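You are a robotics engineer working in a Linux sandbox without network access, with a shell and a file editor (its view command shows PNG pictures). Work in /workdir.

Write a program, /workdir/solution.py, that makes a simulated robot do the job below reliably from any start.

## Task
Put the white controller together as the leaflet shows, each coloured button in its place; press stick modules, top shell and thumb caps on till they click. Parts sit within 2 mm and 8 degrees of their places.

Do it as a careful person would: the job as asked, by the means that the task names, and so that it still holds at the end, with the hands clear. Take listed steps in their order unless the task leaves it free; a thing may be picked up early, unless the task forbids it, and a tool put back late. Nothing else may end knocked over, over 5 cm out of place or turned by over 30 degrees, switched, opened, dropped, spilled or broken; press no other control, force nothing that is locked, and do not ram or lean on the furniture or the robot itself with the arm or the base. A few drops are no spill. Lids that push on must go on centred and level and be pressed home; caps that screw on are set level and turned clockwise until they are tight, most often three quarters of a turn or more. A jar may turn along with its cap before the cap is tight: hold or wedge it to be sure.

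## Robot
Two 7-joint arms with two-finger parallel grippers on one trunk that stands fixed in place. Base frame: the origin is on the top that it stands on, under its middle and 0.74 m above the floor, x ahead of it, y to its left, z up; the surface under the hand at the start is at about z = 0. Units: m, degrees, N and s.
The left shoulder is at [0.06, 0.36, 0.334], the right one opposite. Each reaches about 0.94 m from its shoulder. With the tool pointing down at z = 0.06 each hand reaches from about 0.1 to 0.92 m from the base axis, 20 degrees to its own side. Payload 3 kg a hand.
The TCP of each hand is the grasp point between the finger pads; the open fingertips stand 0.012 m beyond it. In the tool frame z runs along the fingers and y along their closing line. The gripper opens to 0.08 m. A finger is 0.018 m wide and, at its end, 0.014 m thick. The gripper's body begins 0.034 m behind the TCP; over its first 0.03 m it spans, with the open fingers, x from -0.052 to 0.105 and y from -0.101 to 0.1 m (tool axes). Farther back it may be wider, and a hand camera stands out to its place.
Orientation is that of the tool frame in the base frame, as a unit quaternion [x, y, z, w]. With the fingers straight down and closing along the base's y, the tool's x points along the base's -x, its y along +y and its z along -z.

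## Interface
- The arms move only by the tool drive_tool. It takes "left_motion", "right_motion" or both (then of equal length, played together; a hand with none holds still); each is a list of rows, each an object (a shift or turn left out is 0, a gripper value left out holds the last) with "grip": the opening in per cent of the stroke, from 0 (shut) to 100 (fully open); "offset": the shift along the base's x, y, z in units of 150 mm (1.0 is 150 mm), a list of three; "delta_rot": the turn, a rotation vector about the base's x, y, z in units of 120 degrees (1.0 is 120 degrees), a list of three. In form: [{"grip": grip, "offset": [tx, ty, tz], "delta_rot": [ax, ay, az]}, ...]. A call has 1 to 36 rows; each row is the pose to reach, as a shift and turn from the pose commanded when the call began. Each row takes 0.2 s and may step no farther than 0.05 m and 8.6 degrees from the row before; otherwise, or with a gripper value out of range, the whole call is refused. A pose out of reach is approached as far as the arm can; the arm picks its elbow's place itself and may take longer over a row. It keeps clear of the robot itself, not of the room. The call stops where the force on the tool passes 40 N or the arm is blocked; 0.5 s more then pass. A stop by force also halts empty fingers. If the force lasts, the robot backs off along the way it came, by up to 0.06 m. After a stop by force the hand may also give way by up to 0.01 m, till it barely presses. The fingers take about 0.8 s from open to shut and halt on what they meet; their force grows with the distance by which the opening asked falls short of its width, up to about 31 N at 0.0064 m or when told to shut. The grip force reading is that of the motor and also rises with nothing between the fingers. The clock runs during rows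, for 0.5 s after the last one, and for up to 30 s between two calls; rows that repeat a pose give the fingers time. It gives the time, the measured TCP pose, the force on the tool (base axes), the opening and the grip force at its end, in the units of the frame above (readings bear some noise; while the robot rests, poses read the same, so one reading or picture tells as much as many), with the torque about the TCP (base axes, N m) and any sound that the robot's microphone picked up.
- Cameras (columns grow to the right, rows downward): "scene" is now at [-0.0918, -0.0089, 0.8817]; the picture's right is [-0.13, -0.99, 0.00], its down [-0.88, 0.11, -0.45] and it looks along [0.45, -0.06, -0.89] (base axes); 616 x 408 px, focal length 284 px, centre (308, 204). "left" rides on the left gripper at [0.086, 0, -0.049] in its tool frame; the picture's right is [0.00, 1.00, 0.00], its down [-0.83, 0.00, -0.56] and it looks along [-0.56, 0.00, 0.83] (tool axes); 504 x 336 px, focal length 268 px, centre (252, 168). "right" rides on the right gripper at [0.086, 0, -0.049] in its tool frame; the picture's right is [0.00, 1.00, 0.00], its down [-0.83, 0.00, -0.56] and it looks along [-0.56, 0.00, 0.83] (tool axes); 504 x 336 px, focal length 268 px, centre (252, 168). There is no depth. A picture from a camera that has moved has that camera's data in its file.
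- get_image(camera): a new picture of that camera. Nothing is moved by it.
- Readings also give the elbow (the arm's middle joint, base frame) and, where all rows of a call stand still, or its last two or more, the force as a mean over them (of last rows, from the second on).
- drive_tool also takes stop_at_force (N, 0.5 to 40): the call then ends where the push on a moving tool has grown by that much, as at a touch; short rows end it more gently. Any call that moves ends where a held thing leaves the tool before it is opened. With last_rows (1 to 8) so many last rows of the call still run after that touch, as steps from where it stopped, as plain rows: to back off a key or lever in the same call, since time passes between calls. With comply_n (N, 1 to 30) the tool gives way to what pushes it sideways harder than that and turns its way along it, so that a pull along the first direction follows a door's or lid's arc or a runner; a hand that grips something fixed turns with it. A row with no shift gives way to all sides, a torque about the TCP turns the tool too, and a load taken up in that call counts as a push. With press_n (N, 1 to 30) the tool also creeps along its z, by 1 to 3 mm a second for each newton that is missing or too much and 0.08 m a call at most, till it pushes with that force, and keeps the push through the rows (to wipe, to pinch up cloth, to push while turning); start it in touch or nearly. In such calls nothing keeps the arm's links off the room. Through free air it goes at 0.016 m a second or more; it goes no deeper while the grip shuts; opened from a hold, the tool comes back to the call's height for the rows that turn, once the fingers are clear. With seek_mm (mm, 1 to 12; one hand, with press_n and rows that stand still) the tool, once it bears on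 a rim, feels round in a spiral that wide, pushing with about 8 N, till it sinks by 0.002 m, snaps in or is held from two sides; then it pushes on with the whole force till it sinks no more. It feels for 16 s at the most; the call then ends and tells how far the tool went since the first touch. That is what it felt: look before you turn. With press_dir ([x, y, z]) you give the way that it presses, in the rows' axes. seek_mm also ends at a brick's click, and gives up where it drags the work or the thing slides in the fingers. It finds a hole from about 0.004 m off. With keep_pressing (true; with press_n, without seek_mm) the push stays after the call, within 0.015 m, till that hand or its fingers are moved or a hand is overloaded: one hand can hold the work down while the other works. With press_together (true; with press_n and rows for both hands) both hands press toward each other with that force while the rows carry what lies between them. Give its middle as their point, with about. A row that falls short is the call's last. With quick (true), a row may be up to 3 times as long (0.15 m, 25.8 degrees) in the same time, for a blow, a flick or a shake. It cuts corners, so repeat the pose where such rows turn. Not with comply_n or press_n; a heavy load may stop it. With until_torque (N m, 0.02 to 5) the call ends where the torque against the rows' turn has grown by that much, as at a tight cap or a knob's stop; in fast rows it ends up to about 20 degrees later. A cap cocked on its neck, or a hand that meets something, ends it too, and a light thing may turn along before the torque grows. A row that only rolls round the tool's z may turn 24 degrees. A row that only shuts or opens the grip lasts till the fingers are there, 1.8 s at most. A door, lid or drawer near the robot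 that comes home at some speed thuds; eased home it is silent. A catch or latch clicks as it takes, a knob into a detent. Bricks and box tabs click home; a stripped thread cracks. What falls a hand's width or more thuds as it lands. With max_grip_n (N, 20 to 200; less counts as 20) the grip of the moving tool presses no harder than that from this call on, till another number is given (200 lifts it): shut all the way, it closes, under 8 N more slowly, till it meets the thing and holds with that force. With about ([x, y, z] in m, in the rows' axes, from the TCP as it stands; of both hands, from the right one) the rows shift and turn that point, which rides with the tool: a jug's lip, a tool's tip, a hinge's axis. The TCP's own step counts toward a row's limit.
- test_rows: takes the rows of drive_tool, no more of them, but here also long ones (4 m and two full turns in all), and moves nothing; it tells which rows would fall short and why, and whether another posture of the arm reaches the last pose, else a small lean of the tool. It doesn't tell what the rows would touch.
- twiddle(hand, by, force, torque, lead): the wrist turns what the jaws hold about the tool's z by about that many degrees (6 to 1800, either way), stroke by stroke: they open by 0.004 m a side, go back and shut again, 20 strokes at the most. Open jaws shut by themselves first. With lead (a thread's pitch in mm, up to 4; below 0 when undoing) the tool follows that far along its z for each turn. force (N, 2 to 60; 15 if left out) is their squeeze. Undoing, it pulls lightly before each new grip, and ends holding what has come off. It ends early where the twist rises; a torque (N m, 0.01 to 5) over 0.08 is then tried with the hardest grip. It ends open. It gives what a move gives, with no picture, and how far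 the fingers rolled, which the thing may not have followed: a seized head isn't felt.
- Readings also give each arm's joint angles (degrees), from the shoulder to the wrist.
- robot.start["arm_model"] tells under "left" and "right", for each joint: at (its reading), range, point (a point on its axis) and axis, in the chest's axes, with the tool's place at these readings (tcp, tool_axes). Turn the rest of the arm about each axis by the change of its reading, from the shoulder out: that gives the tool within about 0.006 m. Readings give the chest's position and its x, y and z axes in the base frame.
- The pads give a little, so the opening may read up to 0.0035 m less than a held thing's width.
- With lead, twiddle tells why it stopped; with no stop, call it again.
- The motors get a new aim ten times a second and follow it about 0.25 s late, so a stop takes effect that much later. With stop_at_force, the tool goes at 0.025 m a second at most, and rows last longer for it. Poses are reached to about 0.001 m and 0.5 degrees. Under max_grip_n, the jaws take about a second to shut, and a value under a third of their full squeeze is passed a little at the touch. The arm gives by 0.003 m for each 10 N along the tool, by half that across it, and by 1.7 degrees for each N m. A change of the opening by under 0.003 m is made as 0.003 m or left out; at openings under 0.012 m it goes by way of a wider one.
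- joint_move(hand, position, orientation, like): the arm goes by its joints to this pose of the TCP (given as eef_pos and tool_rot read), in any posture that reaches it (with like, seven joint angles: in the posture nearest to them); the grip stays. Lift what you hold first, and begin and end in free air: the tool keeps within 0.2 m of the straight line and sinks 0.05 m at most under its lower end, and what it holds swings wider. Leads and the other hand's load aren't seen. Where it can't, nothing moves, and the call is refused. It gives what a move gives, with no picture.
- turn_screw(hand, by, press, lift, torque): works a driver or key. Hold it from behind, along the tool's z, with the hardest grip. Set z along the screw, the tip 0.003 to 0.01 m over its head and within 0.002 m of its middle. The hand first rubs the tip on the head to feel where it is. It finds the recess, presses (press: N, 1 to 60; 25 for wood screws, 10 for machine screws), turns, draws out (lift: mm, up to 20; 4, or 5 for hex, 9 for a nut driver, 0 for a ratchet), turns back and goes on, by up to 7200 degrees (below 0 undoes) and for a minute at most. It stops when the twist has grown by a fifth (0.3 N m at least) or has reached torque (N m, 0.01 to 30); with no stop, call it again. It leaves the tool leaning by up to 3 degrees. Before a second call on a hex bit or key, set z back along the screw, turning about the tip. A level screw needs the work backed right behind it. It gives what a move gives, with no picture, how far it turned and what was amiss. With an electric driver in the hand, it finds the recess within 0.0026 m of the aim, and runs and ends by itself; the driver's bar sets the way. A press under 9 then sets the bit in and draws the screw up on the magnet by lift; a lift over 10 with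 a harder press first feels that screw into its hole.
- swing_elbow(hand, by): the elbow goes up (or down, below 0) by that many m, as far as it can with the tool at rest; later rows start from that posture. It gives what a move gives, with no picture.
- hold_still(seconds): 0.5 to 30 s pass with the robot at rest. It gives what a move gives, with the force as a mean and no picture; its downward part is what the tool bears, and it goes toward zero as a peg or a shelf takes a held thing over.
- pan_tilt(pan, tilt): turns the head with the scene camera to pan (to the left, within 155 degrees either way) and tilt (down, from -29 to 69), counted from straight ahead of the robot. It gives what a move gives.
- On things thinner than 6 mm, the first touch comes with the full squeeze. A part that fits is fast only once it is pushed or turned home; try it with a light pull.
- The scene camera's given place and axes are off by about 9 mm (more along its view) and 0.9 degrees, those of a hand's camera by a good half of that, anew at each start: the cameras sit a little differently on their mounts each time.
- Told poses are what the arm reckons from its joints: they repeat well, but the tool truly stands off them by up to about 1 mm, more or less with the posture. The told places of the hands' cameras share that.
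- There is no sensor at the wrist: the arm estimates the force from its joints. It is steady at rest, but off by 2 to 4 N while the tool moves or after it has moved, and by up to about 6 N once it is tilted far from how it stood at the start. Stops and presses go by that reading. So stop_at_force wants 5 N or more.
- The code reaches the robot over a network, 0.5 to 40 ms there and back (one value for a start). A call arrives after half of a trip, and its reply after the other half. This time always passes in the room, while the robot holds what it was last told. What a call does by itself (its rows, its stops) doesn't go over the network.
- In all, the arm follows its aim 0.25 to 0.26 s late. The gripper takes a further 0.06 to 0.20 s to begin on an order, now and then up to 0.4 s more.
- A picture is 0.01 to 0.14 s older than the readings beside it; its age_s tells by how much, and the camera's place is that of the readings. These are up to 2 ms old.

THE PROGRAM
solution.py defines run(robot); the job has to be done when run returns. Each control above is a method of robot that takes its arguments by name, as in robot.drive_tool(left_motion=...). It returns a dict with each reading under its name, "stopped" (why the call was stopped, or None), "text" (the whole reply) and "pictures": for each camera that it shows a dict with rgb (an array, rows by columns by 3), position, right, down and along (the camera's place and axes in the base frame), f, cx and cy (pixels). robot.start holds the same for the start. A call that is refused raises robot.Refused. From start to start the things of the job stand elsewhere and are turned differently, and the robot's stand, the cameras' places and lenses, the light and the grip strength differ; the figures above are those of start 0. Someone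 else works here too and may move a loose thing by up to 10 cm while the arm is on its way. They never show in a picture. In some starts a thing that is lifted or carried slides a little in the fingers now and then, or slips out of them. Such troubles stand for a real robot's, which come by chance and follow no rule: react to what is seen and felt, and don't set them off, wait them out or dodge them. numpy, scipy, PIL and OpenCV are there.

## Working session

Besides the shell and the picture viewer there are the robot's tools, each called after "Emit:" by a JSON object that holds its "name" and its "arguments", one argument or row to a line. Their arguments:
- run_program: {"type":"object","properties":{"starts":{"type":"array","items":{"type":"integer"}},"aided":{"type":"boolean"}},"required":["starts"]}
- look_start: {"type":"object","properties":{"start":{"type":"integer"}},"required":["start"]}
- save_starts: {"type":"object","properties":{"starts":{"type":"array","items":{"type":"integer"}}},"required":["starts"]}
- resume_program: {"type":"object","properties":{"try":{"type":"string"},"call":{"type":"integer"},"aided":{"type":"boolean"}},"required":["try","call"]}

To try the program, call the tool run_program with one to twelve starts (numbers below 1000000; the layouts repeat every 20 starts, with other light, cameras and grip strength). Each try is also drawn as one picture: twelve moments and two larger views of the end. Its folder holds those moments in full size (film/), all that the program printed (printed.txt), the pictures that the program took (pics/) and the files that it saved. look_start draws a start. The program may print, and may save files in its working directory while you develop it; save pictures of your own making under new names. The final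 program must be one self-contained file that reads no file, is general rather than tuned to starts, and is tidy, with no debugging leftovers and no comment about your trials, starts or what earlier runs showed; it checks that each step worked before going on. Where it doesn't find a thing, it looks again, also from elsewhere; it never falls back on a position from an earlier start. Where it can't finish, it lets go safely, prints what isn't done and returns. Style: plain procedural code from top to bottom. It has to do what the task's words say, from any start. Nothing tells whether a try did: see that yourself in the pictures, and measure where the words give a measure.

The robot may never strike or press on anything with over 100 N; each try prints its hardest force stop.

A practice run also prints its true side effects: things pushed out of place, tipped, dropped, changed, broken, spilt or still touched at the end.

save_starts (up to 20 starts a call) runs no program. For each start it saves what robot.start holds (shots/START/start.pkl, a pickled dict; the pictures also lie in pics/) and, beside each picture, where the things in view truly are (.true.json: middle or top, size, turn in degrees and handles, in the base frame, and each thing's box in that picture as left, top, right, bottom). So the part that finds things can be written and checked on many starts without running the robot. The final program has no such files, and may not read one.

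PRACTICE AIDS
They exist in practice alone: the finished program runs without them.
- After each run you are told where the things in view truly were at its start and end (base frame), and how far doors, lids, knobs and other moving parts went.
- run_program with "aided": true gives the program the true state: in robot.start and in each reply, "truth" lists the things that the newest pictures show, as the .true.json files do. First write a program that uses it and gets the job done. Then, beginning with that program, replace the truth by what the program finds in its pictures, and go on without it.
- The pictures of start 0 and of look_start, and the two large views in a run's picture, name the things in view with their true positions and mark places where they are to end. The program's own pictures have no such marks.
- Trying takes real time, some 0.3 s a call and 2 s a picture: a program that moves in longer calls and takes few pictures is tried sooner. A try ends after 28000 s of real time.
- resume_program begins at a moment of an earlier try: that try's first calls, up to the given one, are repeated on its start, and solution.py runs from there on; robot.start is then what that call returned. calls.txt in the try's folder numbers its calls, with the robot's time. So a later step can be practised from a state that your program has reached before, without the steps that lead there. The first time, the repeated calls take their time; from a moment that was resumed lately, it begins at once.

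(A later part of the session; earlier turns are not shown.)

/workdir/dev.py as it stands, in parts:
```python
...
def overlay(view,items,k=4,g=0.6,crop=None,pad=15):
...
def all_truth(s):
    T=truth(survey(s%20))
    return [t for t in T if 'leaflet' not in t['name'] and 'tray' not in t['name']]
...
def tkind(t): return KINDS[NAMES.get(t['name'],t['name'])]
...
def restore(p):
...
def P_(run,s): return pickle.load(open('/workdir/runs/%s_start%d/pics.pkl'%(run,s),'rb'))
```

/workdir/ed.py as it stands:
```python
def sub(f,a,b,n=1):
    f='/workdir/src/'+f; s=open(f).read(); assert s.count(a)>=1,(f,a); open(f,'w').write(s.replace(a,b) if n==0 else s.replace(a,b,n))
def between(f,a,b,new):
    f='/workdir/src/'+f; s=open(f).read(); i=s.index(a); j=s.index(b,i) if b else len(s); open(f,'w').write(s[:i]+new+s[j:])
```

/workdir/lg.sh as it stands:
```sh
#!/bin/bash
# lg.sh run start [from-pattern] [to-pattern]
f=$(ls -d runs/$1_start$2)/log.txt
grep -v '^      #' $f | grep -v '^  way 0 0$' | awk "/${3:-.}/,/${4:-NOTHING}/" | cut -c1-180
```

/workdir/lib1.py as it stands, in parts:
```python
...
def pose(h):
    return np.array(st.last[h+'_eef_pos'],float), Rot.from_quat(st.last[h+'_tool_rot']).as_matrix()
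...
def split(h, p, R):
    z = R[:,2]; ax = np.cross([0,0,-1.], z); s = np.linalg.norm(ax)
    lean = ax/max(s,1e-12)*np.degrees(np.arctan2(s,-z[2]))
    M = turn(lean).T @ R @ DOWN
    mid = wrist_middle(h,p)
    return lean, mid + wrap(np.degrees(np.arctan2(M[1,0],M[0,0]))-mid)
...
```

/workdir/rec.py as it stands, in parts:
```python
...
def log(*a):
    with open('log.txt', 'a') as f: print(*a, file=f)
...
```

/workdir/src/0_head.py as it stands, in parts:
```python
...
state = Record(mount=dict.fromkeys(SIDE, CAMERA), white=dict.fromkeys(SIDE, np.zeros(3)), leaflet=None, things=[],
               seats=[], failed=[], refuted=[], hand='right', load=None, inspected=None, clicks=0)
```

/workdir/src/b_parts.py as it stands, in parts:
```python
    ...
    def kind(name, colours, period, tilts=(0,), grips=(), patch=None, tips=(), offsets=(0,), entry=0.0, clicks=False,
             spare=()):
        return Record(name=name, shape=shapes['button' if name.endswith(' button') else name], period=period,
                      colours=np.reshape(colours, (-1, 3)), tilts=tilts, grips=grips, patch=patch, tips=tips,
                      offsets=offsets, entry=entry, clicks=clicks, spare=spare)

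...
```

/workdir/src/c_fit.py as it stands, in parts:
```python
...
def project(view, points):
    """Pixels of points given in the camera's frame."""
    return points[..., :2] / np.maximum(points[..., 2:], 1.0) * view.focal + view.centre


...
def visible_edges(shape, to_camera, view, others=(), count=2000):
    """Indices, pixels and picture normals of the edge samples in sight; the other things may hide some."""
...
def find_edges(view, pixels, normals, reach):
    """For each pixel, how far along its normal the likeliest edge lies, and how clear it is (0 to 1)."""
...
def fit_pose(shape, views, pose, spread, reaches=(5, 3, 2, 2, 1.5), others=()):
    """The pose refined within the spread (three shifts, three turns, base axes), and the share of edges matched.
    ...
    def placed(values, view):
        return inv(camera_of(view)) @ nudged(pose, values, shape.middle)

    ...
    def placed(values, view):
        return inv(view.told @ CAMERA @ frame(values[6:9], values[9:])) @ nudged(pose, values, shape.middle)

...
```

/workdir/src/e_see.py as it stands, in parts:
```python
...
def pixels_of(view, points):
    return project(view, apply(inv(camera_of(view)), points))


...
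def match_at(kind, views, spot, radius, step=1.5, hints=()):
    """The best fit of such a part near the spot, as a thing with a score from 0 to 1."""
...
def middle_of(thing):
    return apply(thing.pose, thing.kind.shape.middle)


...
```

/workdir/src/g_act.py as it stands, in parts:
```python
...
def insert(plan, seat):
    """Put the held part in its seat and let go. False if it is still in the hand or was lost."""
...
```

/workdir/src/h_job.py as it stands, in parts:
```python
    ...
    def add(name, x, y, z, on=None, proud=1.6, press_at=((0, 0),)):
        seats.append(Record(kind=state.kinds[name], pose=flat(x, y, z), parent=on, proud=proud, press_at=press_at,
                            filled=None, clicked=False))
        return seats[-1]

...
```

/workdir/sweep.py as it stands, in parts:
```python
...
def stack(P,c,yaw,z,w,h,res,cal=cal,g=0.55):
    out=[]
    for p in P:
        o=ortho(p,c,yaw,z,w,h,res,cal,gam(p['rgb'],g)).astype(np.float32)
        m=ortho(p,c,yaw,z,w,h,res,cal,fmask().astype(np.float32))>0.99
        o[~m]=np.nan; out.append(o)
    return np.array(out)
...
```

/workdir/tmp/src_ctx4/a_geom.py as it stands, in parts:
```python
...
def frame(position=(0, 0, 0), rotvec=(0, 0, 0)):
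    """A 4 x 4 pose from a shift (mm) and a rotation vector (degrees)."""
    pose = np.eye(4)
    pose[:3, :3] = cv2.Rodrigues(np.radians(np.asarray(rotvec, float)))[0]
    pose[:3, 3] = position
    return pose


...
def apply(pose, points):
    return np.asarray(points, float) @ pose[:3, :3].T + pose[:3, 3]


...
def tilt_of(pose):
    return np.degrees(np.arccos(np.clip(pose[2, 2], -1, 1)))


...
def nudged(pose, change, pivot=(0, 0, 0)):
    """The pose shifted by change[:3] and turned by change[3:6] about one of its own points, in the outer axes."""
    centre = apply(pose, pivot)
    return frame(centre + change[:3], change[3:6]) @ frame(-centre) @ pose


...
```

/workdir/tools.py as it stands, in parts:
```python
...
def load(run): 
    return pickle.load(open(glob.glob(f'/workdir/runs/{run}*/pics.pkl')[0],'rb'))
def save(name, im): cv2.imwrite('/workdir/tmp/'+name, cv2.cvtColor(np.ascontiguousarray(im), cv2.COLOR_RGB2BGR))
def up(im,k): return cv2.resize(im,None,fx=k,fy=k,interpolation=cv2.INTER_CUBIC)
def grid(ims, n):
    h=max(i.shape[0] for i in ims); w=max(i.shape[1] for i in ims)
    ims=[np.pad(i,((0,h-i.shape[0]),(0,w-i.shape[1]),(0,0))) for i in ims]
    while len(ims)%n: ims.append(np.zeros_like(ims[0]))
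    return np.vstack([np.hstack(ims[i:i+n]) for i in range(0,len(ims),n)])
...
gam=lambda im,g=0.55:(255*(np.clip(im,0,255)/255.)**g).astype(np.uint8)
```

```bash
cd /workdir && f() { sed 's/\[[-0-9 ]*\] {/{/; s/.stopped.: .stopped in r., //; s/.stopped in row.*//' | cut -c1-170; }; awk '/STEP top/,0' runs/024_start16/log.txt | grep -v "way\|plan\|seen" | awk '/above/{n=9} n-->0' | f; echo ======; awk '/STEP top/,0' runs/024_start14/log.txt | grep -v "way\|plan\|seen" | awk '/above/,0' | head -42 | f; grep -n "heard" runs/024_start14/log.txt | f; grep -h -B1 "'pop'" runs/019*/log.txt | f
```

```text
      #436 l above [335.8  31.4  46.3] err [-0.7  0.7 -0.6] F [-0.2, 0.5, -1.7] gap 57.3 [ 68  19 -14 149  19  14 -54] 
      #437 l drive {'stop_at_force': 8} [337.3  30.6  38.9] err [ 1.1 -0.3  4.2] F [2.5, 1.2, 0.4] gap 57.3 {
      #437 l touch [337.3  30.6  38.9] err [ 0.8 -0.1  1.5] F [2.5, 1.2, 0.4] gap 57.3 {
      #438 l drive {'stop_at_force': 18} [337.3  30.3  38.7] err [ 0.  -0.3  8.8] F [2.5, 1.8, 2.0] gap 57.3 {
      #439 l drive {'stop_at_force': 26} [338.   30.5  38. ] err [ 0.7  0.2 11. ] F [2.0, 1.1, 1.8] gap 57.3 {'heard': 'snap', 
      #440 l drive  [338.   30.5  37.9] err [ 0.   0.  -0.1] F [-0.4, 0.5, -1.0] gap 62.5 [ 66  20 -12 148  20  13 -54] 
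      #441 l drive  [336.1  30.9  49.1] err [-1.9  0.4 -0.9] F [0.0, 0.1, -0.8] gap 62.5 [ 68  18 -14 149  18  14 -52] 
STEP cap t=712
      #442 l drive  [ 254.7 -139.    68.5] err [-1.9  0.3 -0.9] F [-2.3, -0.2, -0.8] gap 28.5 [ 83  26 -13 129  13  26 -31] 
      #461 l above [327.3  45.8  64. ] err [ 0.4  0.1 -0.4] F [-0.3, -0.9, -0.8] gap 17.8 [ 71  14 -18 152  17  15 -52] 
      #462 l drive {'stop_at_force': 8} [327.4  45.6  63. ] err [-1.7  0.2  9.4] F [0.0, -0.8, 0.6] gap 17.8 {
      #462 l touch [327.4  45.6  63. ] err [ 0.5 -0.1  7.1] F [0.0, -0.8, 0.6] gap 17.8 {
      #463 l drive {'press_n': 9, 'seek_mm': 3} [323.9  44.6  58.2] err [-3.5 -1.  -4.8] F [-0.9, 0.5, 2.1] gap 17.8 {'the left tool went since': '[-0.0034, -0.0007, -0.0
      #463 l sought [323.9  44.6  58.2] err [-3.  -1.1  2.3] F [-0.9, 0.5, 2.1] gap 17.8 {'the left tool went since': '[-0.0034, -0.0007, -0.0047]', 
  SEEK [-3.   -1.07  2.3 ] [] 63.9] |
      #464 l drive {'stop_at_force': 18} [324.4  44.2  56.6] err [ 0.5 -0.4  7.4] F [-1.1, 0.3, 1.3] gap 17.8 {'heard': 'snap', 
      #465 l drive  [323.8  44.5  56.3] err [-0.6  0.3 -0.3] F [-0.9, -0.8, -0.9] gap 23.7 [ 70  15 -16 152  18  14 -52] 
      #466 l drive  [323.4  44.5  68.3] err [-1.   0.3 -0.3] F [-1.2, -1.0, -2.4] gap 23.7 [ 71  13 -18 153  15  15 -50] 
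      #485 l above [323.7  17.3  64.4] err [-0.5 -0.8  0.3] F [-0.9, 0.3, -1.4] gap 17.8 [ 74  16 -18 149  17  16 -34] 
      #486 l drive {'stop_at_force': 8} [324.6  17.3  61.2] err [ 0.  -0.1  8.5] F [-1.4, -1.1, -0.2] gap 17.8 {
      #486 l touch [324.6  17.3  61.2] err [ 0.4 -0.8  5.6] F [-1.4, -1.1, -0.2] gap 17.8 {
      #487 l drive {'press_n': 9, 'seek_mm': 3} [324.5  17.9  58.9] err [-0.1  0.6 -2.3] F [-1.0, -1.3, 2.4] gap 17.8 {'the left tool went since': '[0.0005, 0.0008, 0.001
      #487 l sought [324.5  17.9  58.9] err [ 0.3 -0.2  3.3] F [-1.0, -1.3, 2.4] gap 17.8 {'the left tool went since': '[0.0005, 0.0008, 0.0016]', 'heard': 'pop', 
  SEEK [ 0.29 -0.17  3.3 ] [] 63.9] | heard: pop |
      #488 l drive {'stop_at_force': 18} [324.4  17.7  57.2] err [-0.1 -0.2  7.3] F [-2.4, -2.3, 1.0] gap 17.8 {'heard': 'snap', 
      #489 l drive  [324.5  18.4  56. ] err [ 0.1  0.7 -1.2] F [-0.9, -1.1, -1.8] gap 23.7 [ 71  17 -16 149  18  16 -36] 
      #490 l drive  [324.3  18.6  68.3] err [-0.1  0.9 -0.9] F [-0.2, -1.9, -1.9] gap 23.7 [ 73  15 -17 149  16  17 -34] 
======
      #381 l above [335.7  28.9  48.1] err [-0.5  0.1  0.1] F [-0.1, -1.2, -2.9] gap 57.6 [ 51  18  -1 149   1  13 -40] 
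      #382 l drive {'stop_at_force': 8} [336.3  28.1  42.5] err [ 0.4 -0.7  6.8] F [-1.5, 0.2, -1.3] gap 57.6 {
      #382 l touch [336.3  28.1  42.5] err [ 0.1 -0.7  4. ] F [-1.5, 0.2, -1.3] gap 57.6 {
      #383 l drive {'stop_at_force': 18} [336.7  28.   41.9] err [ 0.4 -0.1  8.4] F [-1.5, 0.2, 1.7] gap 57.6 {
      #384 l drive {'stop_at_force': 26} [337.   28.9  40. ] err [0.3 0.9 9.8] F [4.3, 2.1, 1.3] gap 57.6 {
      #385 l drive  [336.2  28.5  40.1] err [-0.8 -0.4  0.1] F [0.7, 0.1, -2.1] gap 62.4 [ 51  19  -1 149   0  12 -40] 
      #386 l drive  [335.7  28.9  52.6] err [-1.3  0.   0.6] F [1.1, -0.3, -2.4] gap 62.4 [ 51  17  -1 149   0  14 -40] 
      #387 l drive  [336.9 -10.1  87.1] err [-0.9  0.1  0.7] F [-1.2, -0.7, -1.0] gap 59.6 [ 52  14   1 144   0  22 -37] 
      #389 l drive  [337.   29.9  58.7] err [-0.9  0.1  0.3] F [-0.6, -1.8, -0.4] gap 59.6 [ 50  16   0 149   1  15 -41] 
  CHECK top shell 0.70 [ 0.7  -0.39  2.31] [ 0.29  0.04 -0.12] False 0.33 0.70
      #391 l drive  [349.9  29.3  65.2] err [-1.4  0.2  0.5] F [-0.7, 0.9, -2.5] gap 0.0 [ 48  15   0 148   1  17 -42] 
      #392 l drive {'stop_at_force': 8} [350.4  29.   52.3] err [-0.9 -0.1  3.6] F [-1.3, 1.5, 0.8] gap 0.0 {
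      #393 l drive {'stop_at_force': 24} [351.1  28.5  52.2] err [ 0.7 -0.5 10.9] F [0.5, 1.0, 4.3] gap 0.0 {
      #394 l drive {'stop_at_force': 33} [351.1  28.1  51.4] err [ 0.  -0.4 13.2] F [-1.7, 1.5, 5.7] gap 0.0 {
      #395 l drive  [350.8  28.3  62.9] err [-0.3  0.2 -0.5] F [-0.1, -0.7, -1.1] gap 0.0 [ 48  16   1 148   0  16 -41] 
      #396 l drive  [323.1  87.4  64.1] err [-0.4  0.2 -0.5] F [0.7, -0.3, 1.3] gap 0.0 [ 45  10   1 159   0  11 -44] 
      #397 l drive {'stop_at_force': 8} [323.5  87.3  51.4] err [-0.   0.1  2.8] F [-1.1, -1.8, 2.2] gap 0.0 {
      #398 l drive {'stop_at_force': 24} [323.2  87.5  51.1] err [-0.3  0.2 10.7] F [0.0, -1.5, 0.5] gap 0.0 {
      #399 l drive {'stop_at_force': 33} [323.2  88.   51.1] err [ 0.   0.5 14. ] F [-1.2, 0.0, 3.9] gap 0.0 {
      #400 l drive  [323.2  87.6  62.3] err [ 0.  -0.4 -0.8] F [-1.4, 0.5, -2.4] gap 0.0 [ 45  10   1 159   0  11 -44] 
      #401 l drive  [318.9 -31.3  63.8] err [-0.2 -0.5 -0.7] F [-0.1, -0.6, 0.0] gap 0.0 [ 53  19   3 143  -3  19 -32] 
      #402 l drive {'stop_at_force': 8} [319.3 -30.7  51.5] err [0.2 0.1 3. ] F [-1.0, 0.7, 0.6] gap 0.0 {'heard': 'snap', 
      #403 l drive {'stop_at_force': 24} [319.4 -30.9  51.5] err [ 0.1 -0.2 11. ] F [-0.3, 1.4, 0.9] gap 0.0 {
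      #404 l drive {'stop_at_force': 33} [319.6 -31.2  51.5] err [ 0.2 -0.3 14. ] F [-0.3, 1.0, 0.8] gap 0.0 {
      #405 l drive  [319.4 -31.1  62.9] err [-0.2  0.1 -0.6] F [0.2, 1.2, -2.4] gap 0.0 [ 52  19   3 143  -3  18 -31] 
      #406 l drive  [337.3  -9.9  88.5] err [-0.5  0.3 -0.4] F [-1.2, 1.1, -0.7] gap 60.4 [ 49  14   4 145  -2  22 -35] 
      #408 l drive  [337.3  30.5  60.5] err [-0.6  0.7 -0.4] F [-2.2, -0.2, -1.7] gap 60.4 [ 46  15   3 150  -3  15 -38] 
  CHECK top shell 0.74 [0.77 0.32 1.01] [ 0.32  0.04 -0.58] False 0.74 0.74
      #410 l drive  [337.2 -10.8  87.5] err [-0.6  0.1 -0.1] F [0.1, 0.3, -2.9] gap 68.4 [ 48  14   4 144  -3  22 -35] 
      #412 l drive  [337.9  29.3  59.7] err [-0.3  0.2  0.1] F [-0.3, 1.1, -1.8] gap 68.4 [ 46  16   3 150  -4  15 -37] 
      #414 l drive  [337.7  29.3  59.6] err [-0.7  0.2  0. ] F [-0.3, 1.1, -1.7] gap 68.4 [ 46  16   3 150  -4  15 -37] 
      #415 l drive {'stop_at_force': 8} [337.7  29.2  43.6] err [-0.7  0.1 -0.4] F [1.3, 0.2, -1.1] gap 68.4 [ 47  19   2 149  -5  12 -37] 
      #416 l drive {'stop_at_force': 8} [338.7  29.5  43.6] err [-0.4  0.4 -0.8] F [1.1, 0.0, -1.3] gap 68.4 [ 47  19   2 149  -5  12 -37] 
      #417 l drive {'stop_at_force': 8} [338.3  29.5  39. ] err [-0.8  0.4 -0.4] F [0.8, -0.2, -1.5] gap 68.4 [ 47  20   2 148  -5  12 -37] 
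      #418 l drive  [338.2  29.6  39.1] err [-0.9  0.5 -0.3] F [0.7, -0.3, -1.3] gap 57.6 [ 47  20   2 149  -5  12 -37] 
  taken 0.59 [-0.08 -0.4   0.03] gap 57.6
      #420 l drive  [339.2  29.5  48.8] err [ 0.1  0.4 -0.6] F [-0.3, 0.3, -3.0] gap 57.6 [ 47  18   2 149  -5  13 -37] 
      #421 l drive  [337.1  -9.4  85.5] err [-0.7  0.3 -0.6] F [-1.0, 1.4, -4.6] gap 57.6 [ 48  14   5 145  -4  21 -34] 
      #423 l drive  [337.7  30.8  57.9] err [-0.2  0.5 -0.2] F [-0.4, 0.8, -2.8] gap 57.6 [ 48  16   2 150  -3  14 -38] 
  INJECT [ 2.  -0.4  0. ]
  held 0.58 [-0.01 -0.01 -0.01] [ 0.03 -0.03  0.02]
      #425 l drive {'stop_at_force': 8} [339.8  30.1  46.8] err [-0.1  0.3 -0.8] F [-0.3, -0.9, -1.6] gap 57.6 [ 48  18   2 149  -3  13 -38] 
259:      #182 r drive {'stop_at_force': 24} [324.3  44.7  57.2] err [0.2 0.3 9.7] F [-0.2, -2.0, 1.5] gap 0.0 {'heard': 'snap', 
304:      #214 l drive {'stop_at_force': 24} [326.7  13.   56.6] err [ 1.  -0.8  8.5] F [-4.2, 6.7, 23.3] gap 0.0 {'heard': 'snap'}
517:      #358 l drive  [327.6 -12.7  46.6] err [ 0.2 -1.9  1.3] F [-2.6, -3.5, 1.5] gap 13.6 {'heard': 'pop'}
572:      #402 l drive {'stop_at_force': 8} [319.3 -30.7  51.5] err [0.2 0.1 3. ] F [-1.0, 0.7, 0.6] gap 0.0 {'heard': 'snap', 
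895:      #662 l drive {'stop_at_force': 18} [324.3  44.8  56.7] err [-0.2 -0.8  7.7] F [-2.8, 1.3, 0.9] gap 17.6 {'heard': 'snap', 
927:      #685 l drive {'stop_at_force': 18} [324.1  15.9  56.7] err [ 0.5 -1.6  6.3] F [-4.3, -1.8, 17.7] gap 17.6 {'heard': 'snap, snap'}
      #598 l touch [326.9 -10.9  45.4] err [-0.7  0.1 -1.1] F [1.5, -0.2, 1.7] gap 8.4 {'hardest press of base, t': '166 N', 
      #599 l drive  [326.7 -12.2  46.3] err [-0.2 -1.3  0.9] F [1.0, -4.3, 2.6] gap 13.9 {'heard': 'pop', 'hardest press of base, t': '166 N'}
```

View /workdir/runs/024_start16/film.png

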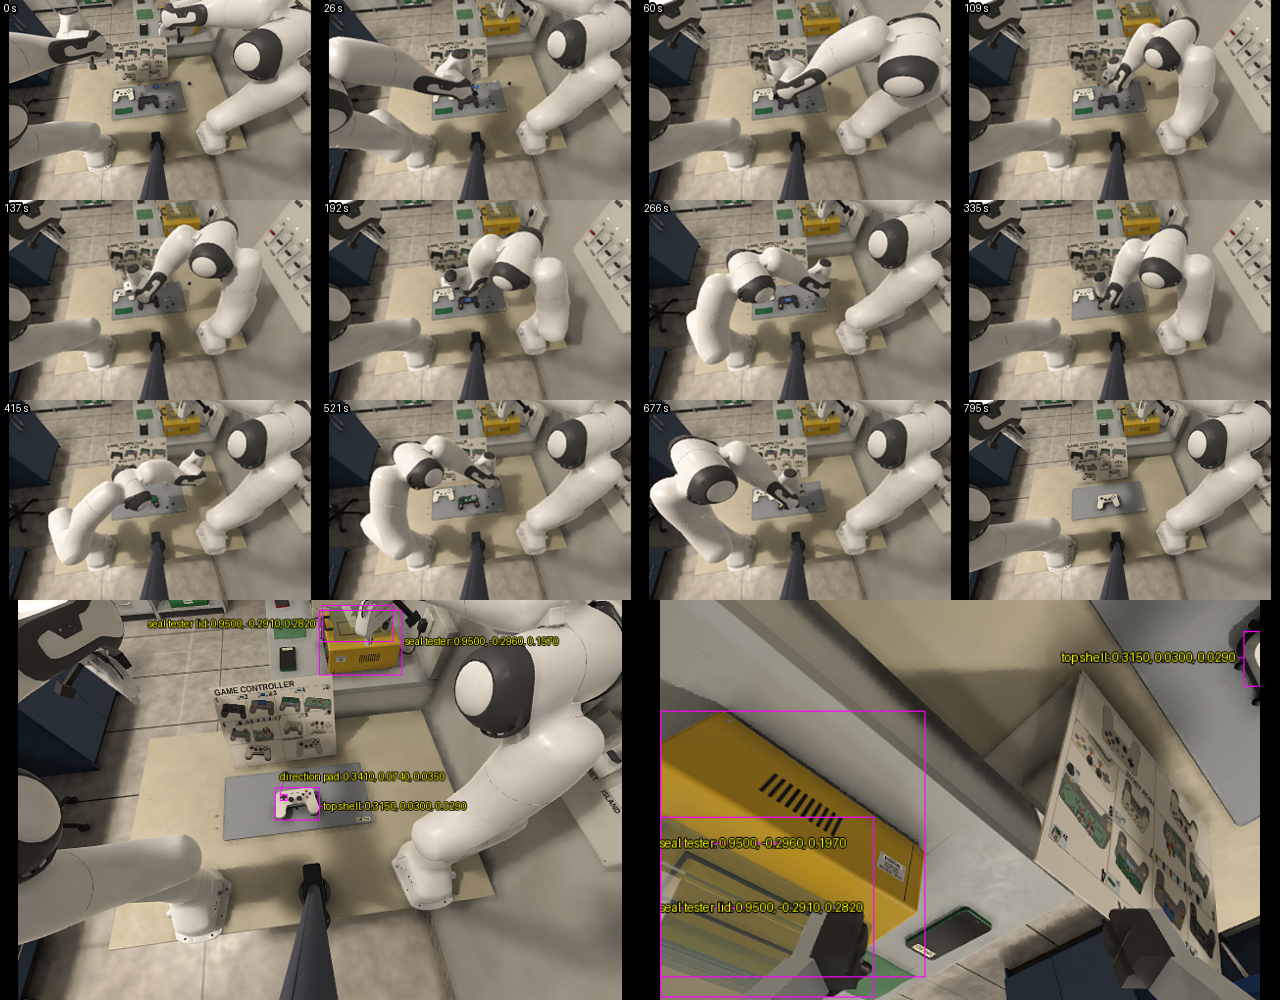

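```bash
cd /workdir && f() { sed 's/.stopped.: .stopped in r., //; s/.stopped in row.*//' | cut -c1-190; }; n=$(grep -n "hardest press" runs/024_start17/log.txt | head -1 | cut -d: -f1); sed -n "$((n-7)),$((n+3))p" runs/024_start17/log.txt | f; echo; ./lg.sh 024 17 'STEP battery' 'STEP board' | grep -v "found\|assembly" | cut -c1-140;  for s in 13 14 16 17; do python - <<E
import re
L=[l for l in open('runs/024_start$s/log.txt') if l.startswith('      #')]
J=[(l.split()[1],[int(x) for x in re.search(r'gap \S+ \[([^\]]*)\]',l).group(1).split()]) for l in L]
print($s,'max j3',max(abs(j[2]) for h,j in J),'swings',sum('swing' in l for l in L), 'refused',open('runs/024_start$s/log.txt').read().count('swing refused'))
E
done
```

```text
  plan module right move [ 294.19 -140.44   24.42   -0.     39.      0.    150.47] 26
  way 0 0
      #259 r drive  [ 259.  -121.6   75.1] err [-0.4 -0.9 -0.7] F [1.0, 0.1, 0.4] gap 26.2 [108   6 -44 163 -69  38 -22] 
      #261 r drive  [ 293.7 -141.4   47.5] err [-0.5 -1.  -0.3] F [2.0, -0.6, 1.2] gap 26.2 [104  17 -48 160 -78  27 -17] 
  seen module [ 294.33 -137.91   15.33] moved [1.24 1.94 2.76] tilt 89.5 yaw 148 score 0.63
  plan module right move [ 293.7  -137.51   27.24    0.     51.      0.    147.36] 26
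  way 0 0
      #263 r drive  [ 331.7 -106.4  181.5] err [ -5.5  -6.3 -18.5] F [1.0, -1.4, 0.7] gap 26.2 [ 99 -26 -60 159 -44  42 -74] {'the right forearm leant ': '', 'hardest press of base, t': '35 
  way 0 0
      #264 r drive  [ 293.2 -137.8   56.9] err [-0.5 -0.3 -0.3] F [0.9, -0.5, 0.7] gap 26.2 [103  18 -38 158 -71  42 -14] {'hardest press of base, t': '35 N'}
      #265 r drive  [ 293.2 -137.8   56.9] err [-0.5 -0.3 -0.3] F [0.9, -0.6, 0.7] gap 26.2 [103  18 -38 158 -71  42 -14] {'hardest press of base, t': '35 N'}

STEP battery t=81
  plan battery right direct [ 405.11 -128.05   23.06    0.      0.      0.     81.61] 56
  seen battery [ 406.21 -128.23   11.06] moved [ 1.1  -0.18 -0.  ] tilt 0.0 yaw 172 score 0.65
  plan battery right direct [ 406.23 -128.25   23.06    0.      0.      0.     81.53] 56
  taken 0.67 [ 0.05 -0.06  0.06] gap 44.9
  INJECT [2. 0. 0.]
  held 0.72 [0.16 0.21 0.01] [ 0.02 -0.01 -0.45]
  SEEK [-2.11 -0.85  0.3 ] []  63.5] | stopped in row 2 (right hand): it sank and bears again, or is held from two sides; the commanded pose
  CHECK battery 0.67 [-0.14 -0.33 -0.27] [-1.47  0.47  0.82] False 0.67 0.50
STEP motor t=149
  plan motor right direct [400.85  96.28  30.06   0.     0.     0.    -2.84] 30
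  seen motor [403.55  85.1   16.72] moved [  2.7  -11.18  -2.09] tilt 89.6 yaw -36 score 0.07
  plan motor left direct [ 390.4    68.38   30.06    0.      0.      0.   -182.24] 30
  seen motor [390.27  67.53  18.81] moved [-0.13 -0.85  0.  ] tilt 0.0 yaw 155 score 0.53
  plan motor left direct [ 390.33   67.53   30.06    0.      0.      0.   -174.72] 30
  taken 0.69 [ 0.38  0.17 -0.01] gap 18.7
  INJECT [-1.5  1.4  0. ]
  held 0.23 [-0.88 -0.09 -0.03] [ 0.03  0.02 -0.09]
  SLID 0.68 [ 0.73 -0.26  1.46] [ 0.89 -0.1   0.58]
  put down [437.85  90.8   32.02   0.     0.1    0.     0.  ] tilt 0.9628982166069827
  held 0.63 [-0.06  0.18  0.01] [0.02 0.04 0.09]
  plan motor right direct [435.74  91.41  30.06   0.     0.     0.   156.71] 30
  seen motor [436.69  90.94  18.81] moved [ 0.96 -0.46  0.  ] tilt 0.0 yaw -29 score 0.53
  plan motor right direct [436.74  90.89  30.06   0.     0.     0.   150.94] 30
  taken 0.68 [-0.69 -0.06  0.01] gap 18.4
  INJECT [ 0.2 -2.   0. ]
  held 0.62 [-0.08  0.1   0.03] [-0.1  -0.15  0.09]
  CHECK motor 0.44 [-0.26 -0.21  0.15] [-0.7   1.16 -1.85] False 0.44 0.39
STEP motor t=336
  plan motor right direct [ 470.95 -123.09   30.06    0.      0.      0.     -0.75] 30
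  seen motor [ 470.98 -123.4    18.81] moved [ 0.03 -0.31  0.  ] tilt 0.0 yaw 61 score 0.50
  plan motor right direct [ 470.91 -123.41   30.06    0.      0.      0.      0.75] 30
  taken 0.66 [-0.86 -0.25  0.02] gap 18.7
  INJECT [1.2 1.6 0. ]
  held 0.59 [0.16 0.09 0.03] [-0.04  0.13 -0.5 ]
  SEEK [-0.85 -1.66 -0.3 ] []  63.5] | stopped in row 2 (right hand): it sank and bears again, or is held from two sides; the commanded pose
  CHECK motor 0.51 [0.06 0.16 0.82] [-0.87 -1.33 -1.09] False 0.51 0.40
STEP board t=374
13 max j3 45 swings 24 refused 0
14 max j3 42 swings 19 refused 0
16 max j3 55 swings 25 refused 0
17 max j3 60 swings 91 refused 0
```

```bash
cd /workdir && cat > elb.py <<'E'
import re,sys,glob,numpy as np
from scipy.spatial.transform import Rotation as R
def elbow(j): 
    return np.array([60,-360,334])+R.from_euler('ZY',j[:2],degrees=True).apply([0,0,316])+R.from_euler('ZYZ',j[:3],degrees=True).apply([82.5,0,0])
lim=float(sys.argv[2]) if len(sys.argv)>2 else -385
for f in sorted(glob.glob('runs/%s_start*/log.txt'%sys.argv[1])):
    rows=[]
    for l in open(f):
        if l.startswith('      #') and l.split()[1]=='r':
            j=[int(x) for x in re.search(r'gap \S+ \[([^\]]*)\]',l).group(1).split()]
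            rows.append((elbow(j)[1],l.split()[0],l.split()[2],re.search(r'\[([-\d. ]*)\] err',l).group(1),j))
    bad=[r for r in rows if r[0]<lim]; print(f,'min %.0f'%min(r[0] for r in rows),len(bad),'of',len(rows))
    seen=set()
    for r in sorted(bad):
        k=tuple(np.round(np.array(r[3].split(),float)/25))
        if k not in seen and len(seen)<5: seen.add(k); print('   %.0f'%r[0],*r[1:])
E
python elb.py 024; grep -B3 "#259 r" runs/024_start17/log.txt | cut -c1-170 | head -2;  grep "#25[4-8] " runs/024_start17/log.txt | cut -c1-150
```

```text
runs/024_start13/log.txt min -376 0 of 247
runs/024_start14/log.txt min -374 0 of 125
runs/024_start16/log.txt min -416 1 of 119
   -416 #126 drive  403.2 -197.4  199.2 [56, -19, -33, 158, -16, 39, -23]
runs/024_start17/log.txt min -449 5 of 306
   -449 #263 drive  331.7 -106.4  181.5 [99, -26, -60, 159, -44, 42, -74]
   -391 #767 drive  259.7 -189.5  191.  [50, -22, 1, 164, -20, 64, -26]
STEP module t=448
  plan module right move [ 294.19 -140.44   24.42   -0.     39.      0.    150.47] 26
      #254 r drive {'stop_at_force': 8} [327.5  43.   42.6] err [0.6 0.1 5.5] F [0.3, -0.7, 1.2] gap 15.0 [ 77  25 -17 138  22  19 -50] {'stopped': 's
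      #254 r touch [327.5  43.   42.6] err [ 0.3 -0.2  2.5] F [0.3, -0.7, 1.2] gap 15.0 [ 77  25 -17 138  22  19 -50] {'stopped': 'stopped in r', 'sto
      #255 r drive {'press_n': 9, 'seek_mm': 3} [324.   43.4  40.9] err [-3.5  0.4 -1.7] F [2.1, 1.2, 3.2] gap 15.0 [ 76  25 -16 139  22  18 -49] {'st
      #255 r sought [324.   43.4  40.9] err [-3.2  0.2  0.8] F [2.1, 1.2, 3.2] gap 15.0 [ 76  25 -16 139  22  18 -49] {'stopped': 'stopped in r', 'the
      #256 r drive {'stop_at_force': 18} [324.2  43.6  39.6] err [0.2 0.2 7.7] F [0.7, -0.6, 5.6] gap 15.0 [ 76  25 -15 139  22  18 -49] {'stopped': '
      #257 r drive  [323.8  42.7  39.1] err [-0.4 -0.9 -0.5] F [1.2, 0.1, 1.4] gap 21.1 [ 76  25 -15 139  22  17 -49] 
      #258 r drive  [323.5  42.5  51. ] err [-0.7 -1.1 -0.6] F [1.5, 0.0, -1.1] gap 21.1 [ 76  23 -16 140  21  19 -48] 
```

```bash
cd /workdir && cat > q.py <<'E'
from dev import *
import pickle
S=pickle.load(open(glob.glob('shots/*/start.pkl')[0],'rb')); m=S['arm_model']; print({k:(v if k!='left' else '') for k,v in m.items()})
P=P_('024',13); 
for i,p in enumerate(P):
    if p['name']=='pick' and P[i+1]['name']=='pick' and sum(t[2] for t in p['things'])==9: break
V=[restore(P[i]),restore(P[i+1])]; t=[t for t in state.things if t.kind.name=='teal button'][0]; print(P[i]['call'])
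seen=match_at(t.kind,V,middle_of(t),12,1.0,[t.pose])
for f in state.tries: print(middle_of(f),'%.0f %.2f'%(tilt_of(f.pose),f.score))
E
python q.py
```

```text
{'left': '', 'right': {'at': [14.69, -7.7, 5.58, 124.83, 0.93, 62.65, 20.19], 'range': [[-164.0, 164.0], [-99.0, 99.0], [-164.0, 164.0], [6.0, 174.0], [-164.0, 164.0], [-33.0, 179.0], [-209.0, 119.0]], 'point': [[0.06, -0.36, 0.0], [0.06, -0.36, 0.0], [0.019, -0.3707, 0.3132], [0.0957, -0.3423, 0.3242], [0.4521, -0.2125, 0.2223], [0.4521, -0.2125, 0.2223], [0.5352, -0.1824, 0.1156]], 'axis': [[0.0, 0.0, 1.0], [-0.2535, 0.9673, 0.0], [-0.1296, -0.034, 0.991], [-0.3456, 0.9383, -0.013], [0.8369, 0.3019, -0.4565], [-0.3387, 0.9409, 0.0014], [0.0026, 0.0024, -1.0]], 'slides': [False, False, False, False, False, False, False], 'tcp': [0.5354, -0.1822, 0.0156], 'tool_axes': [[-1.0, 0.007, -0.0026], [0.007, 1.0, 0.0024], [0.0026, 0.0024, -1.0]]}}
345
[411.36  -7.02  24.15] 0 0.00
[412.39  -6.08  15.65] 0 0.35
[412.57  -5.39  15.43] 180 0.28
[411.3  -10.19  12.68] 85 0.33
[411.55  -9.63  12.24] 98 0.36
[413.58 -10.31  11.85] 92 0.28
```

```bash
cd /workdir && cat >> q.py <<'E'
ims=[overlay(v,[(t.kind.shape,f.pose)],k=5,crop=90) for f in (state.tries[1],state.tries[4]) for v in V]
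save('v.png',grid(ims,4)); print([ (x['name'],x['centre'],x['tilt']) for x in all_truth(13) if 'teal' in x['name']])
E
python q.py | tail -1
```

```text
[('teal button', [0.412, -0.006, 0.016], 0)]
```

View /workdir/tmp/v.png

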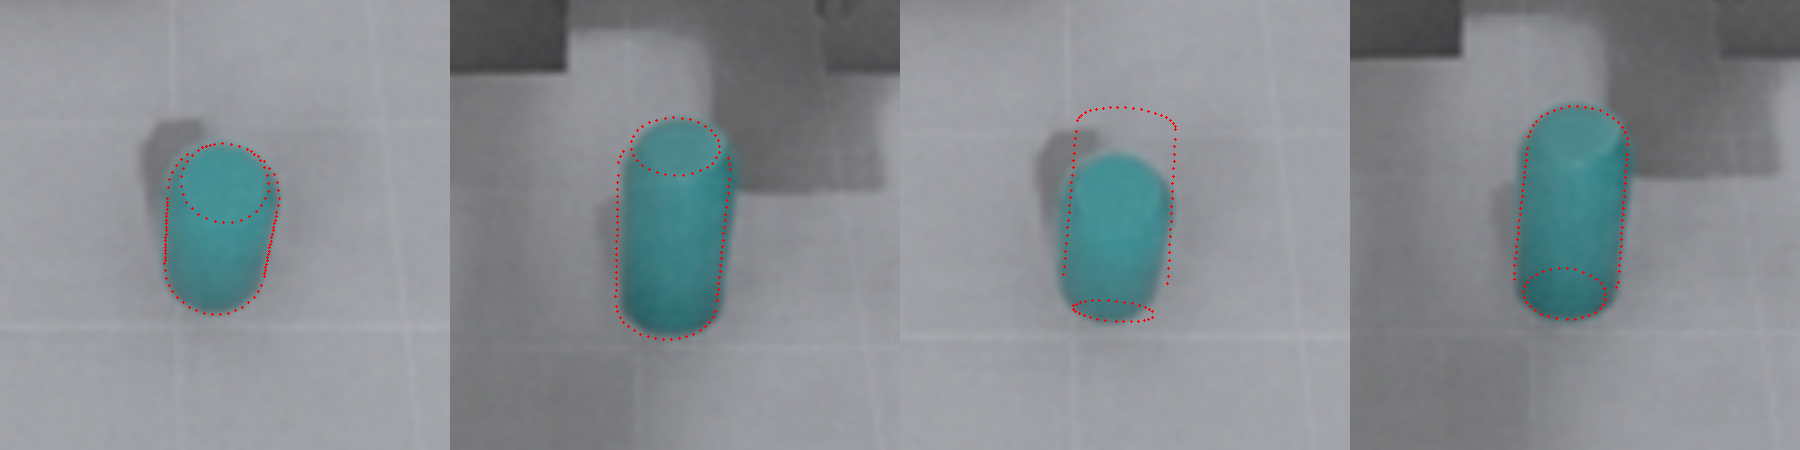

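```bash
cd /workdir && cat > t16.py <<'E'
# close-view test: first inspections vs truth
from dev import *
import sys,collections
res=collections.defaultdict(list)
for run,s in [('024',13),('024',14),('024',16),('024',17),('019',1),('019',8),('019',12),('019',4),('018',15),('019',7),('019',3),('019',2),('019',0)]:
    P=P_(run,s); T=all_truth(s); done=set()
    for a,b in zip(P,P[1:]):
        if a['name']=='pick' and b['name']=='pick' and b['call']-a['call']==2:
            V=[restore(a),restore(b)]; tool=V[1].told[:3,3]
            t=min([t for t in state.things if not t.seated],key=lambda t:norm((middle_of(t)-tool)[:2]),default=None)
            if t is None: continue
            tr=[x for x in T if tkind(x) is t.kind and norm(1000*np.array(x['centre'][:2])-middle_of(t)[:2])<8]
            if not tr or id(tr[0]) in done: continue
            done.add(id(tr[0])); tr=tr[0]
            seen=match_at(t.kind,V,middle_of(t),12,1.0 if t.kind.shape.radius<40 else 2.0,[t.pose])
            good=[f.score for f in state.tries[1:] if abs(tilt_of(f.pose)-tr['tilt'])<12]; bad=[f.score for f in state.tries[1:] if abs(tilt_of(f.pose)-tr['tilt'])>=12]
            g,w=max(good,default=0),max(bad,default=0); res[t.kind.name.split()[-1]].append((g,w))
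            if g<0.42 or w>0.85*g: print(run,s,a['call'],t.kind.name,'true tilt',tr['tilt'],'good %.2f bad %.2f'%(g,w),'chosen %.0f'%tilt_of(seen.pose),flush=True)
for k,v in res.items(): print(k,len(v),np.mean(v,0),np.min(v,0)[0])
E
python t16.py > tmp/t16_a.txt 2>&1; cat tmp/t16_a.txt; cat > /tmp/e5.py <<'E'
import sys; sys.path.insert(0,'/workdir')
from ed import *
between('c_fit.py','def fit_edges','def fit_pose','''def robust_step(slopes, offsets, clears, scales, values, spread):
    """The change of the parameters that best takes up the offsets, paying less and less heed to those far off."""
    step = np.zeros(len(spread))
    for scale in scales:
        weights = clears / (1 + ((offsets - slopes @ step) / scale) ** 2) ** 2
        normal = slopes.T @ (slopes * weights[:, None]) + np.diag(spread ** -2)
        step = np.linalg.solve(normal, slopes.T @ (weights * offsets) - values / spread ** 2)
    return step


def fit_edges(shape, views, placed, spread, reaches=(5, 3, 2, 2, 1.5), others=(), start=None):
    """The parameters that lay the shape's edges on those in the views, and the share of edges matched; for that, each
    view may shift a little. placed(parameters, view) is the shape's pose in that camera; spread is how far each
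    parameter is likely to go."""
    spread = np.asarray(spread, float)
    values = np.zeros(len(spread)) if start is None else np.array(start, float)
    loose, sights = np.flatnonzero(spread > 0), []
    for reach in reaches:
        sights = []
        for view in views:
            index, pixels, normals = visible_edges(shape, placed(values, view), view, others)
            if len(index) >= 5:
                moved = [project(view, apply(placed(values + 0.01 * np.eye(len(spread))[k], view), shape.points[index]))
                         for k in loose]
                slopes = np.stack([((other - pixels) * normals).sum(1) / 0.01 for other in moved], 1)
                sights.append((slopes, *find_edges(view, pixels, normals, reach), normals))
        if not sights:
            return values, 0.0
        slopes, offsets, clears, _ = map(np.concatenate, zip(*sights))
        step = robust_step(slopes, offsets, clears, reach * np.array([1, 0.6, 0.4, 0.3]), values[loose], spread[loose])
        values[loose] += step
    shares = []
    for slopes, offsets, clears, normals in sights:
        left = offsets - slopes @ step
        left -= normals @ robust_step(normals, left, clears, (1.5, 0.9, 0.6), np.zeros(2), np.full(2, 0.7))
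        shares.append(clears ** 3 * np.exp(-(left / 0.9) ** 2))
    return values, float(np.concatenate(shares).mean())


''')
E
python /tmp/e5.py; python t16.py
```

```text
024 13 202 module true tilt 90 good 0.41 bad 0.00 chosen 89
024 13 345 teal button true tilt 0 good 0.35 bad 0.36 chosen 98
024 16 396 orange button true tilt 0 good 0.47 bad 0.42 chosen 0
024 17 85 motor true tilt 0 good 0.05 bad 0.07 chosen 90
024 17 359 teal button true tilt 0 good 0.47 bad 0.41 chosen 0
024 17 406 purple button true tilt 90 good 0.38 bad 0.17 chosen 87
024 17 467 orange button true tilt 0 good 0.50 bad 0.45 chosen 0
019 4 379 teal button true tilt 0 good 0.50 bad 0.43 chosen 0
019 4 505 yellow button true tilt 0 good 0.43 bad 0.37 chosen 0
019 4 557 orange button true tilt 0 good 0.49 bad 0.43 chosen 0
019 7 248 direction pad true tilt 30 good 0.23 bad 0.32 chosen 90
019 3 277 board true tilt 0 good 0.37 bad 0.00 chosen 0
019 3 488 button pad true tilt 16 good 0.37 bad 0.24 chosen 16
battery 13 [0.7 0.1] 0.5205552268090406
motor 26 [0.52 0.29] 0.05122296223047072
board 13 [0.51 0.12] 0.3688911741626561
module 23 [0.59 0.32] 0.41181797787672025
pad 23 [0.56 0.33] 0.2332510105500486
button 36 [0.58 0.43] 0.3543627408829569
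shell 9 [0.76 0.  ] 0.7042356022058958
cap 16 [0.67 0.34] 0.5665791291360449
024 16 396 orange button true tilt 0 good 0.47 bad 0.43 chosen 0
024 17 85 motor true tilt 0 good 0.05 bad 0.07 chosen 90
024 17 359 teal button true tilt 0 good 0.51 bad 0.43 chosen 0
024 17 406 purple button true tilt 90 good 0.38 bad 0.18 chosen 87
024 17 467 orange button true tilt 0 good 0.52 bad 0.46 chosen 0
019 7 248 direction pad true tilt 30 good 0.23 bad 0.34 chosen 90
019 3 277 board true tilt 0 good 0.37 bad 0.00 chosen 0
019 3 488 button pad true tilt 16 good 0.39 bad 0.24 chosen 16
battery 13 [0.73 0.1 ] 0.5848026878059066
motor 26 [0.54 0.29] 0.05136428144295164
board 13 [0.52 0.13] 0.3692917765367163
module 23 [0.61 0.33] 0.44613189032578254
pad 23 [0.6  0.33] 0.23481490296904098
button 36 [0.61 0.45] 0.37806419484134685
shell 9 [0.8 0. ] 0.7711604744513689
cap 16 [0.7  0.34] 0.6198410882636397
```

```bash
cd /workdir && cat > q.py <<'E'
from dev import *
ims=[]
for run,s in [('024',17),('018',15)]:
    P=P_(run,s)
    for a,b in zip(P,P[1:]):
        if a['name']=='pick' and b['name']=='pick' and b['call']-a['call']==2:
            V=[restore(a),restore(b)]; tool=V[1].told[:3,3]
            t=min([t for t in state.things if not t.seated],key=lambda t:norm((middle_of(t)-tool)[:2]),default=None)
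            if t is None or not t.kind.name.endswith(' button'): continue
            seen=match_at(t.kind,V,middle_of(t),12,1.0,[t.pose])
            flip=nudged(seen.pose@frame((0,0,17),(180,0,0)),np.zeros(6)); f=fit_pose(t.kind.shape,V,flip,[1,1,.5,2,2,3],(2,1.5))[1]; g=fit_pose(t.kind.shape,V,seen.pose,[1,1,.5,2,2,3],(2,1.5))[1]
            print(s,a['call'],t.kind.name,'prior axis',t.pose[:3,2],'seen',seen.pose[:3,2],'%.2f flip %.2f'%(g,f))
            if tilt_of(seen.pose)>45 or 'purple' in t.kind.name:
                for v in V:
                    px=pixels_of(v,middle_of(seen)[None])[0].round().astype(int); ims.append(up(gam(v.rgb,.7)[max(px[1]-35,0):px[1]+35,max(px[0]-35,0):px[0]+35],4)[::-1,::-1].copy())
save('v.png',grid(ims,6))
E
python q.py
```

```text
17 359 teal button prior axis [0. 0. 1.] seen [0. 0. 1.] 0.64 flip 0.65
17 383 yellow button prior axis [0. 0. 1.] seen [0. 0. 1.] 0.67 flip 0.58
17 406 purple button prior axis [0.99 0.02 0.12] seen [-1.    0.01  0.05] 0.56 flip 0.53
17 423 purple button prior axis [ 0.5   0.87 -0.  ] seen [-0.46 -0.89 -0.02] 0.71 flip 0.38
17 444 purple button prior axis [0. 0. 1.] seen [0. 0. 1.] 0.67 flip 0.60
17 467 orange button prior axis [0. 0. 1.] seen [0. 0. 1.] 0.67 flip 0.63
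15 370 teal button prior axis [0. 0. 1.] seen [0. 0. 1.] 0.76 flip 0.66
15 394 yellow button prior axis [0. 0. 1.] seen [0. 0. 1.] 0.75 flip 0.56
15 423 yellow button prior axis [ 0.   -0.01  1.  ] seen [ 0.   -0.01  1.  ] 0.60 flip 0.55
15 447 purple button prior axis [0. 0. 1.] seen [0. 0. 1.] 0.71 flip 0.53
15 474 orange button prior axis [-1.    0.05  0.07] seen [1.   0.01 0.01] 0.57 flip 0.53
15 496 orange button prior axis [0.5  0.87 0.  ] seen [-0.48 -0.88  0.01] 0.75 flip 0.52
15 513 orange button prior axis [ 0. -0.  1.] seen [0. 0. 1.] 0.81 flip 0.56
```

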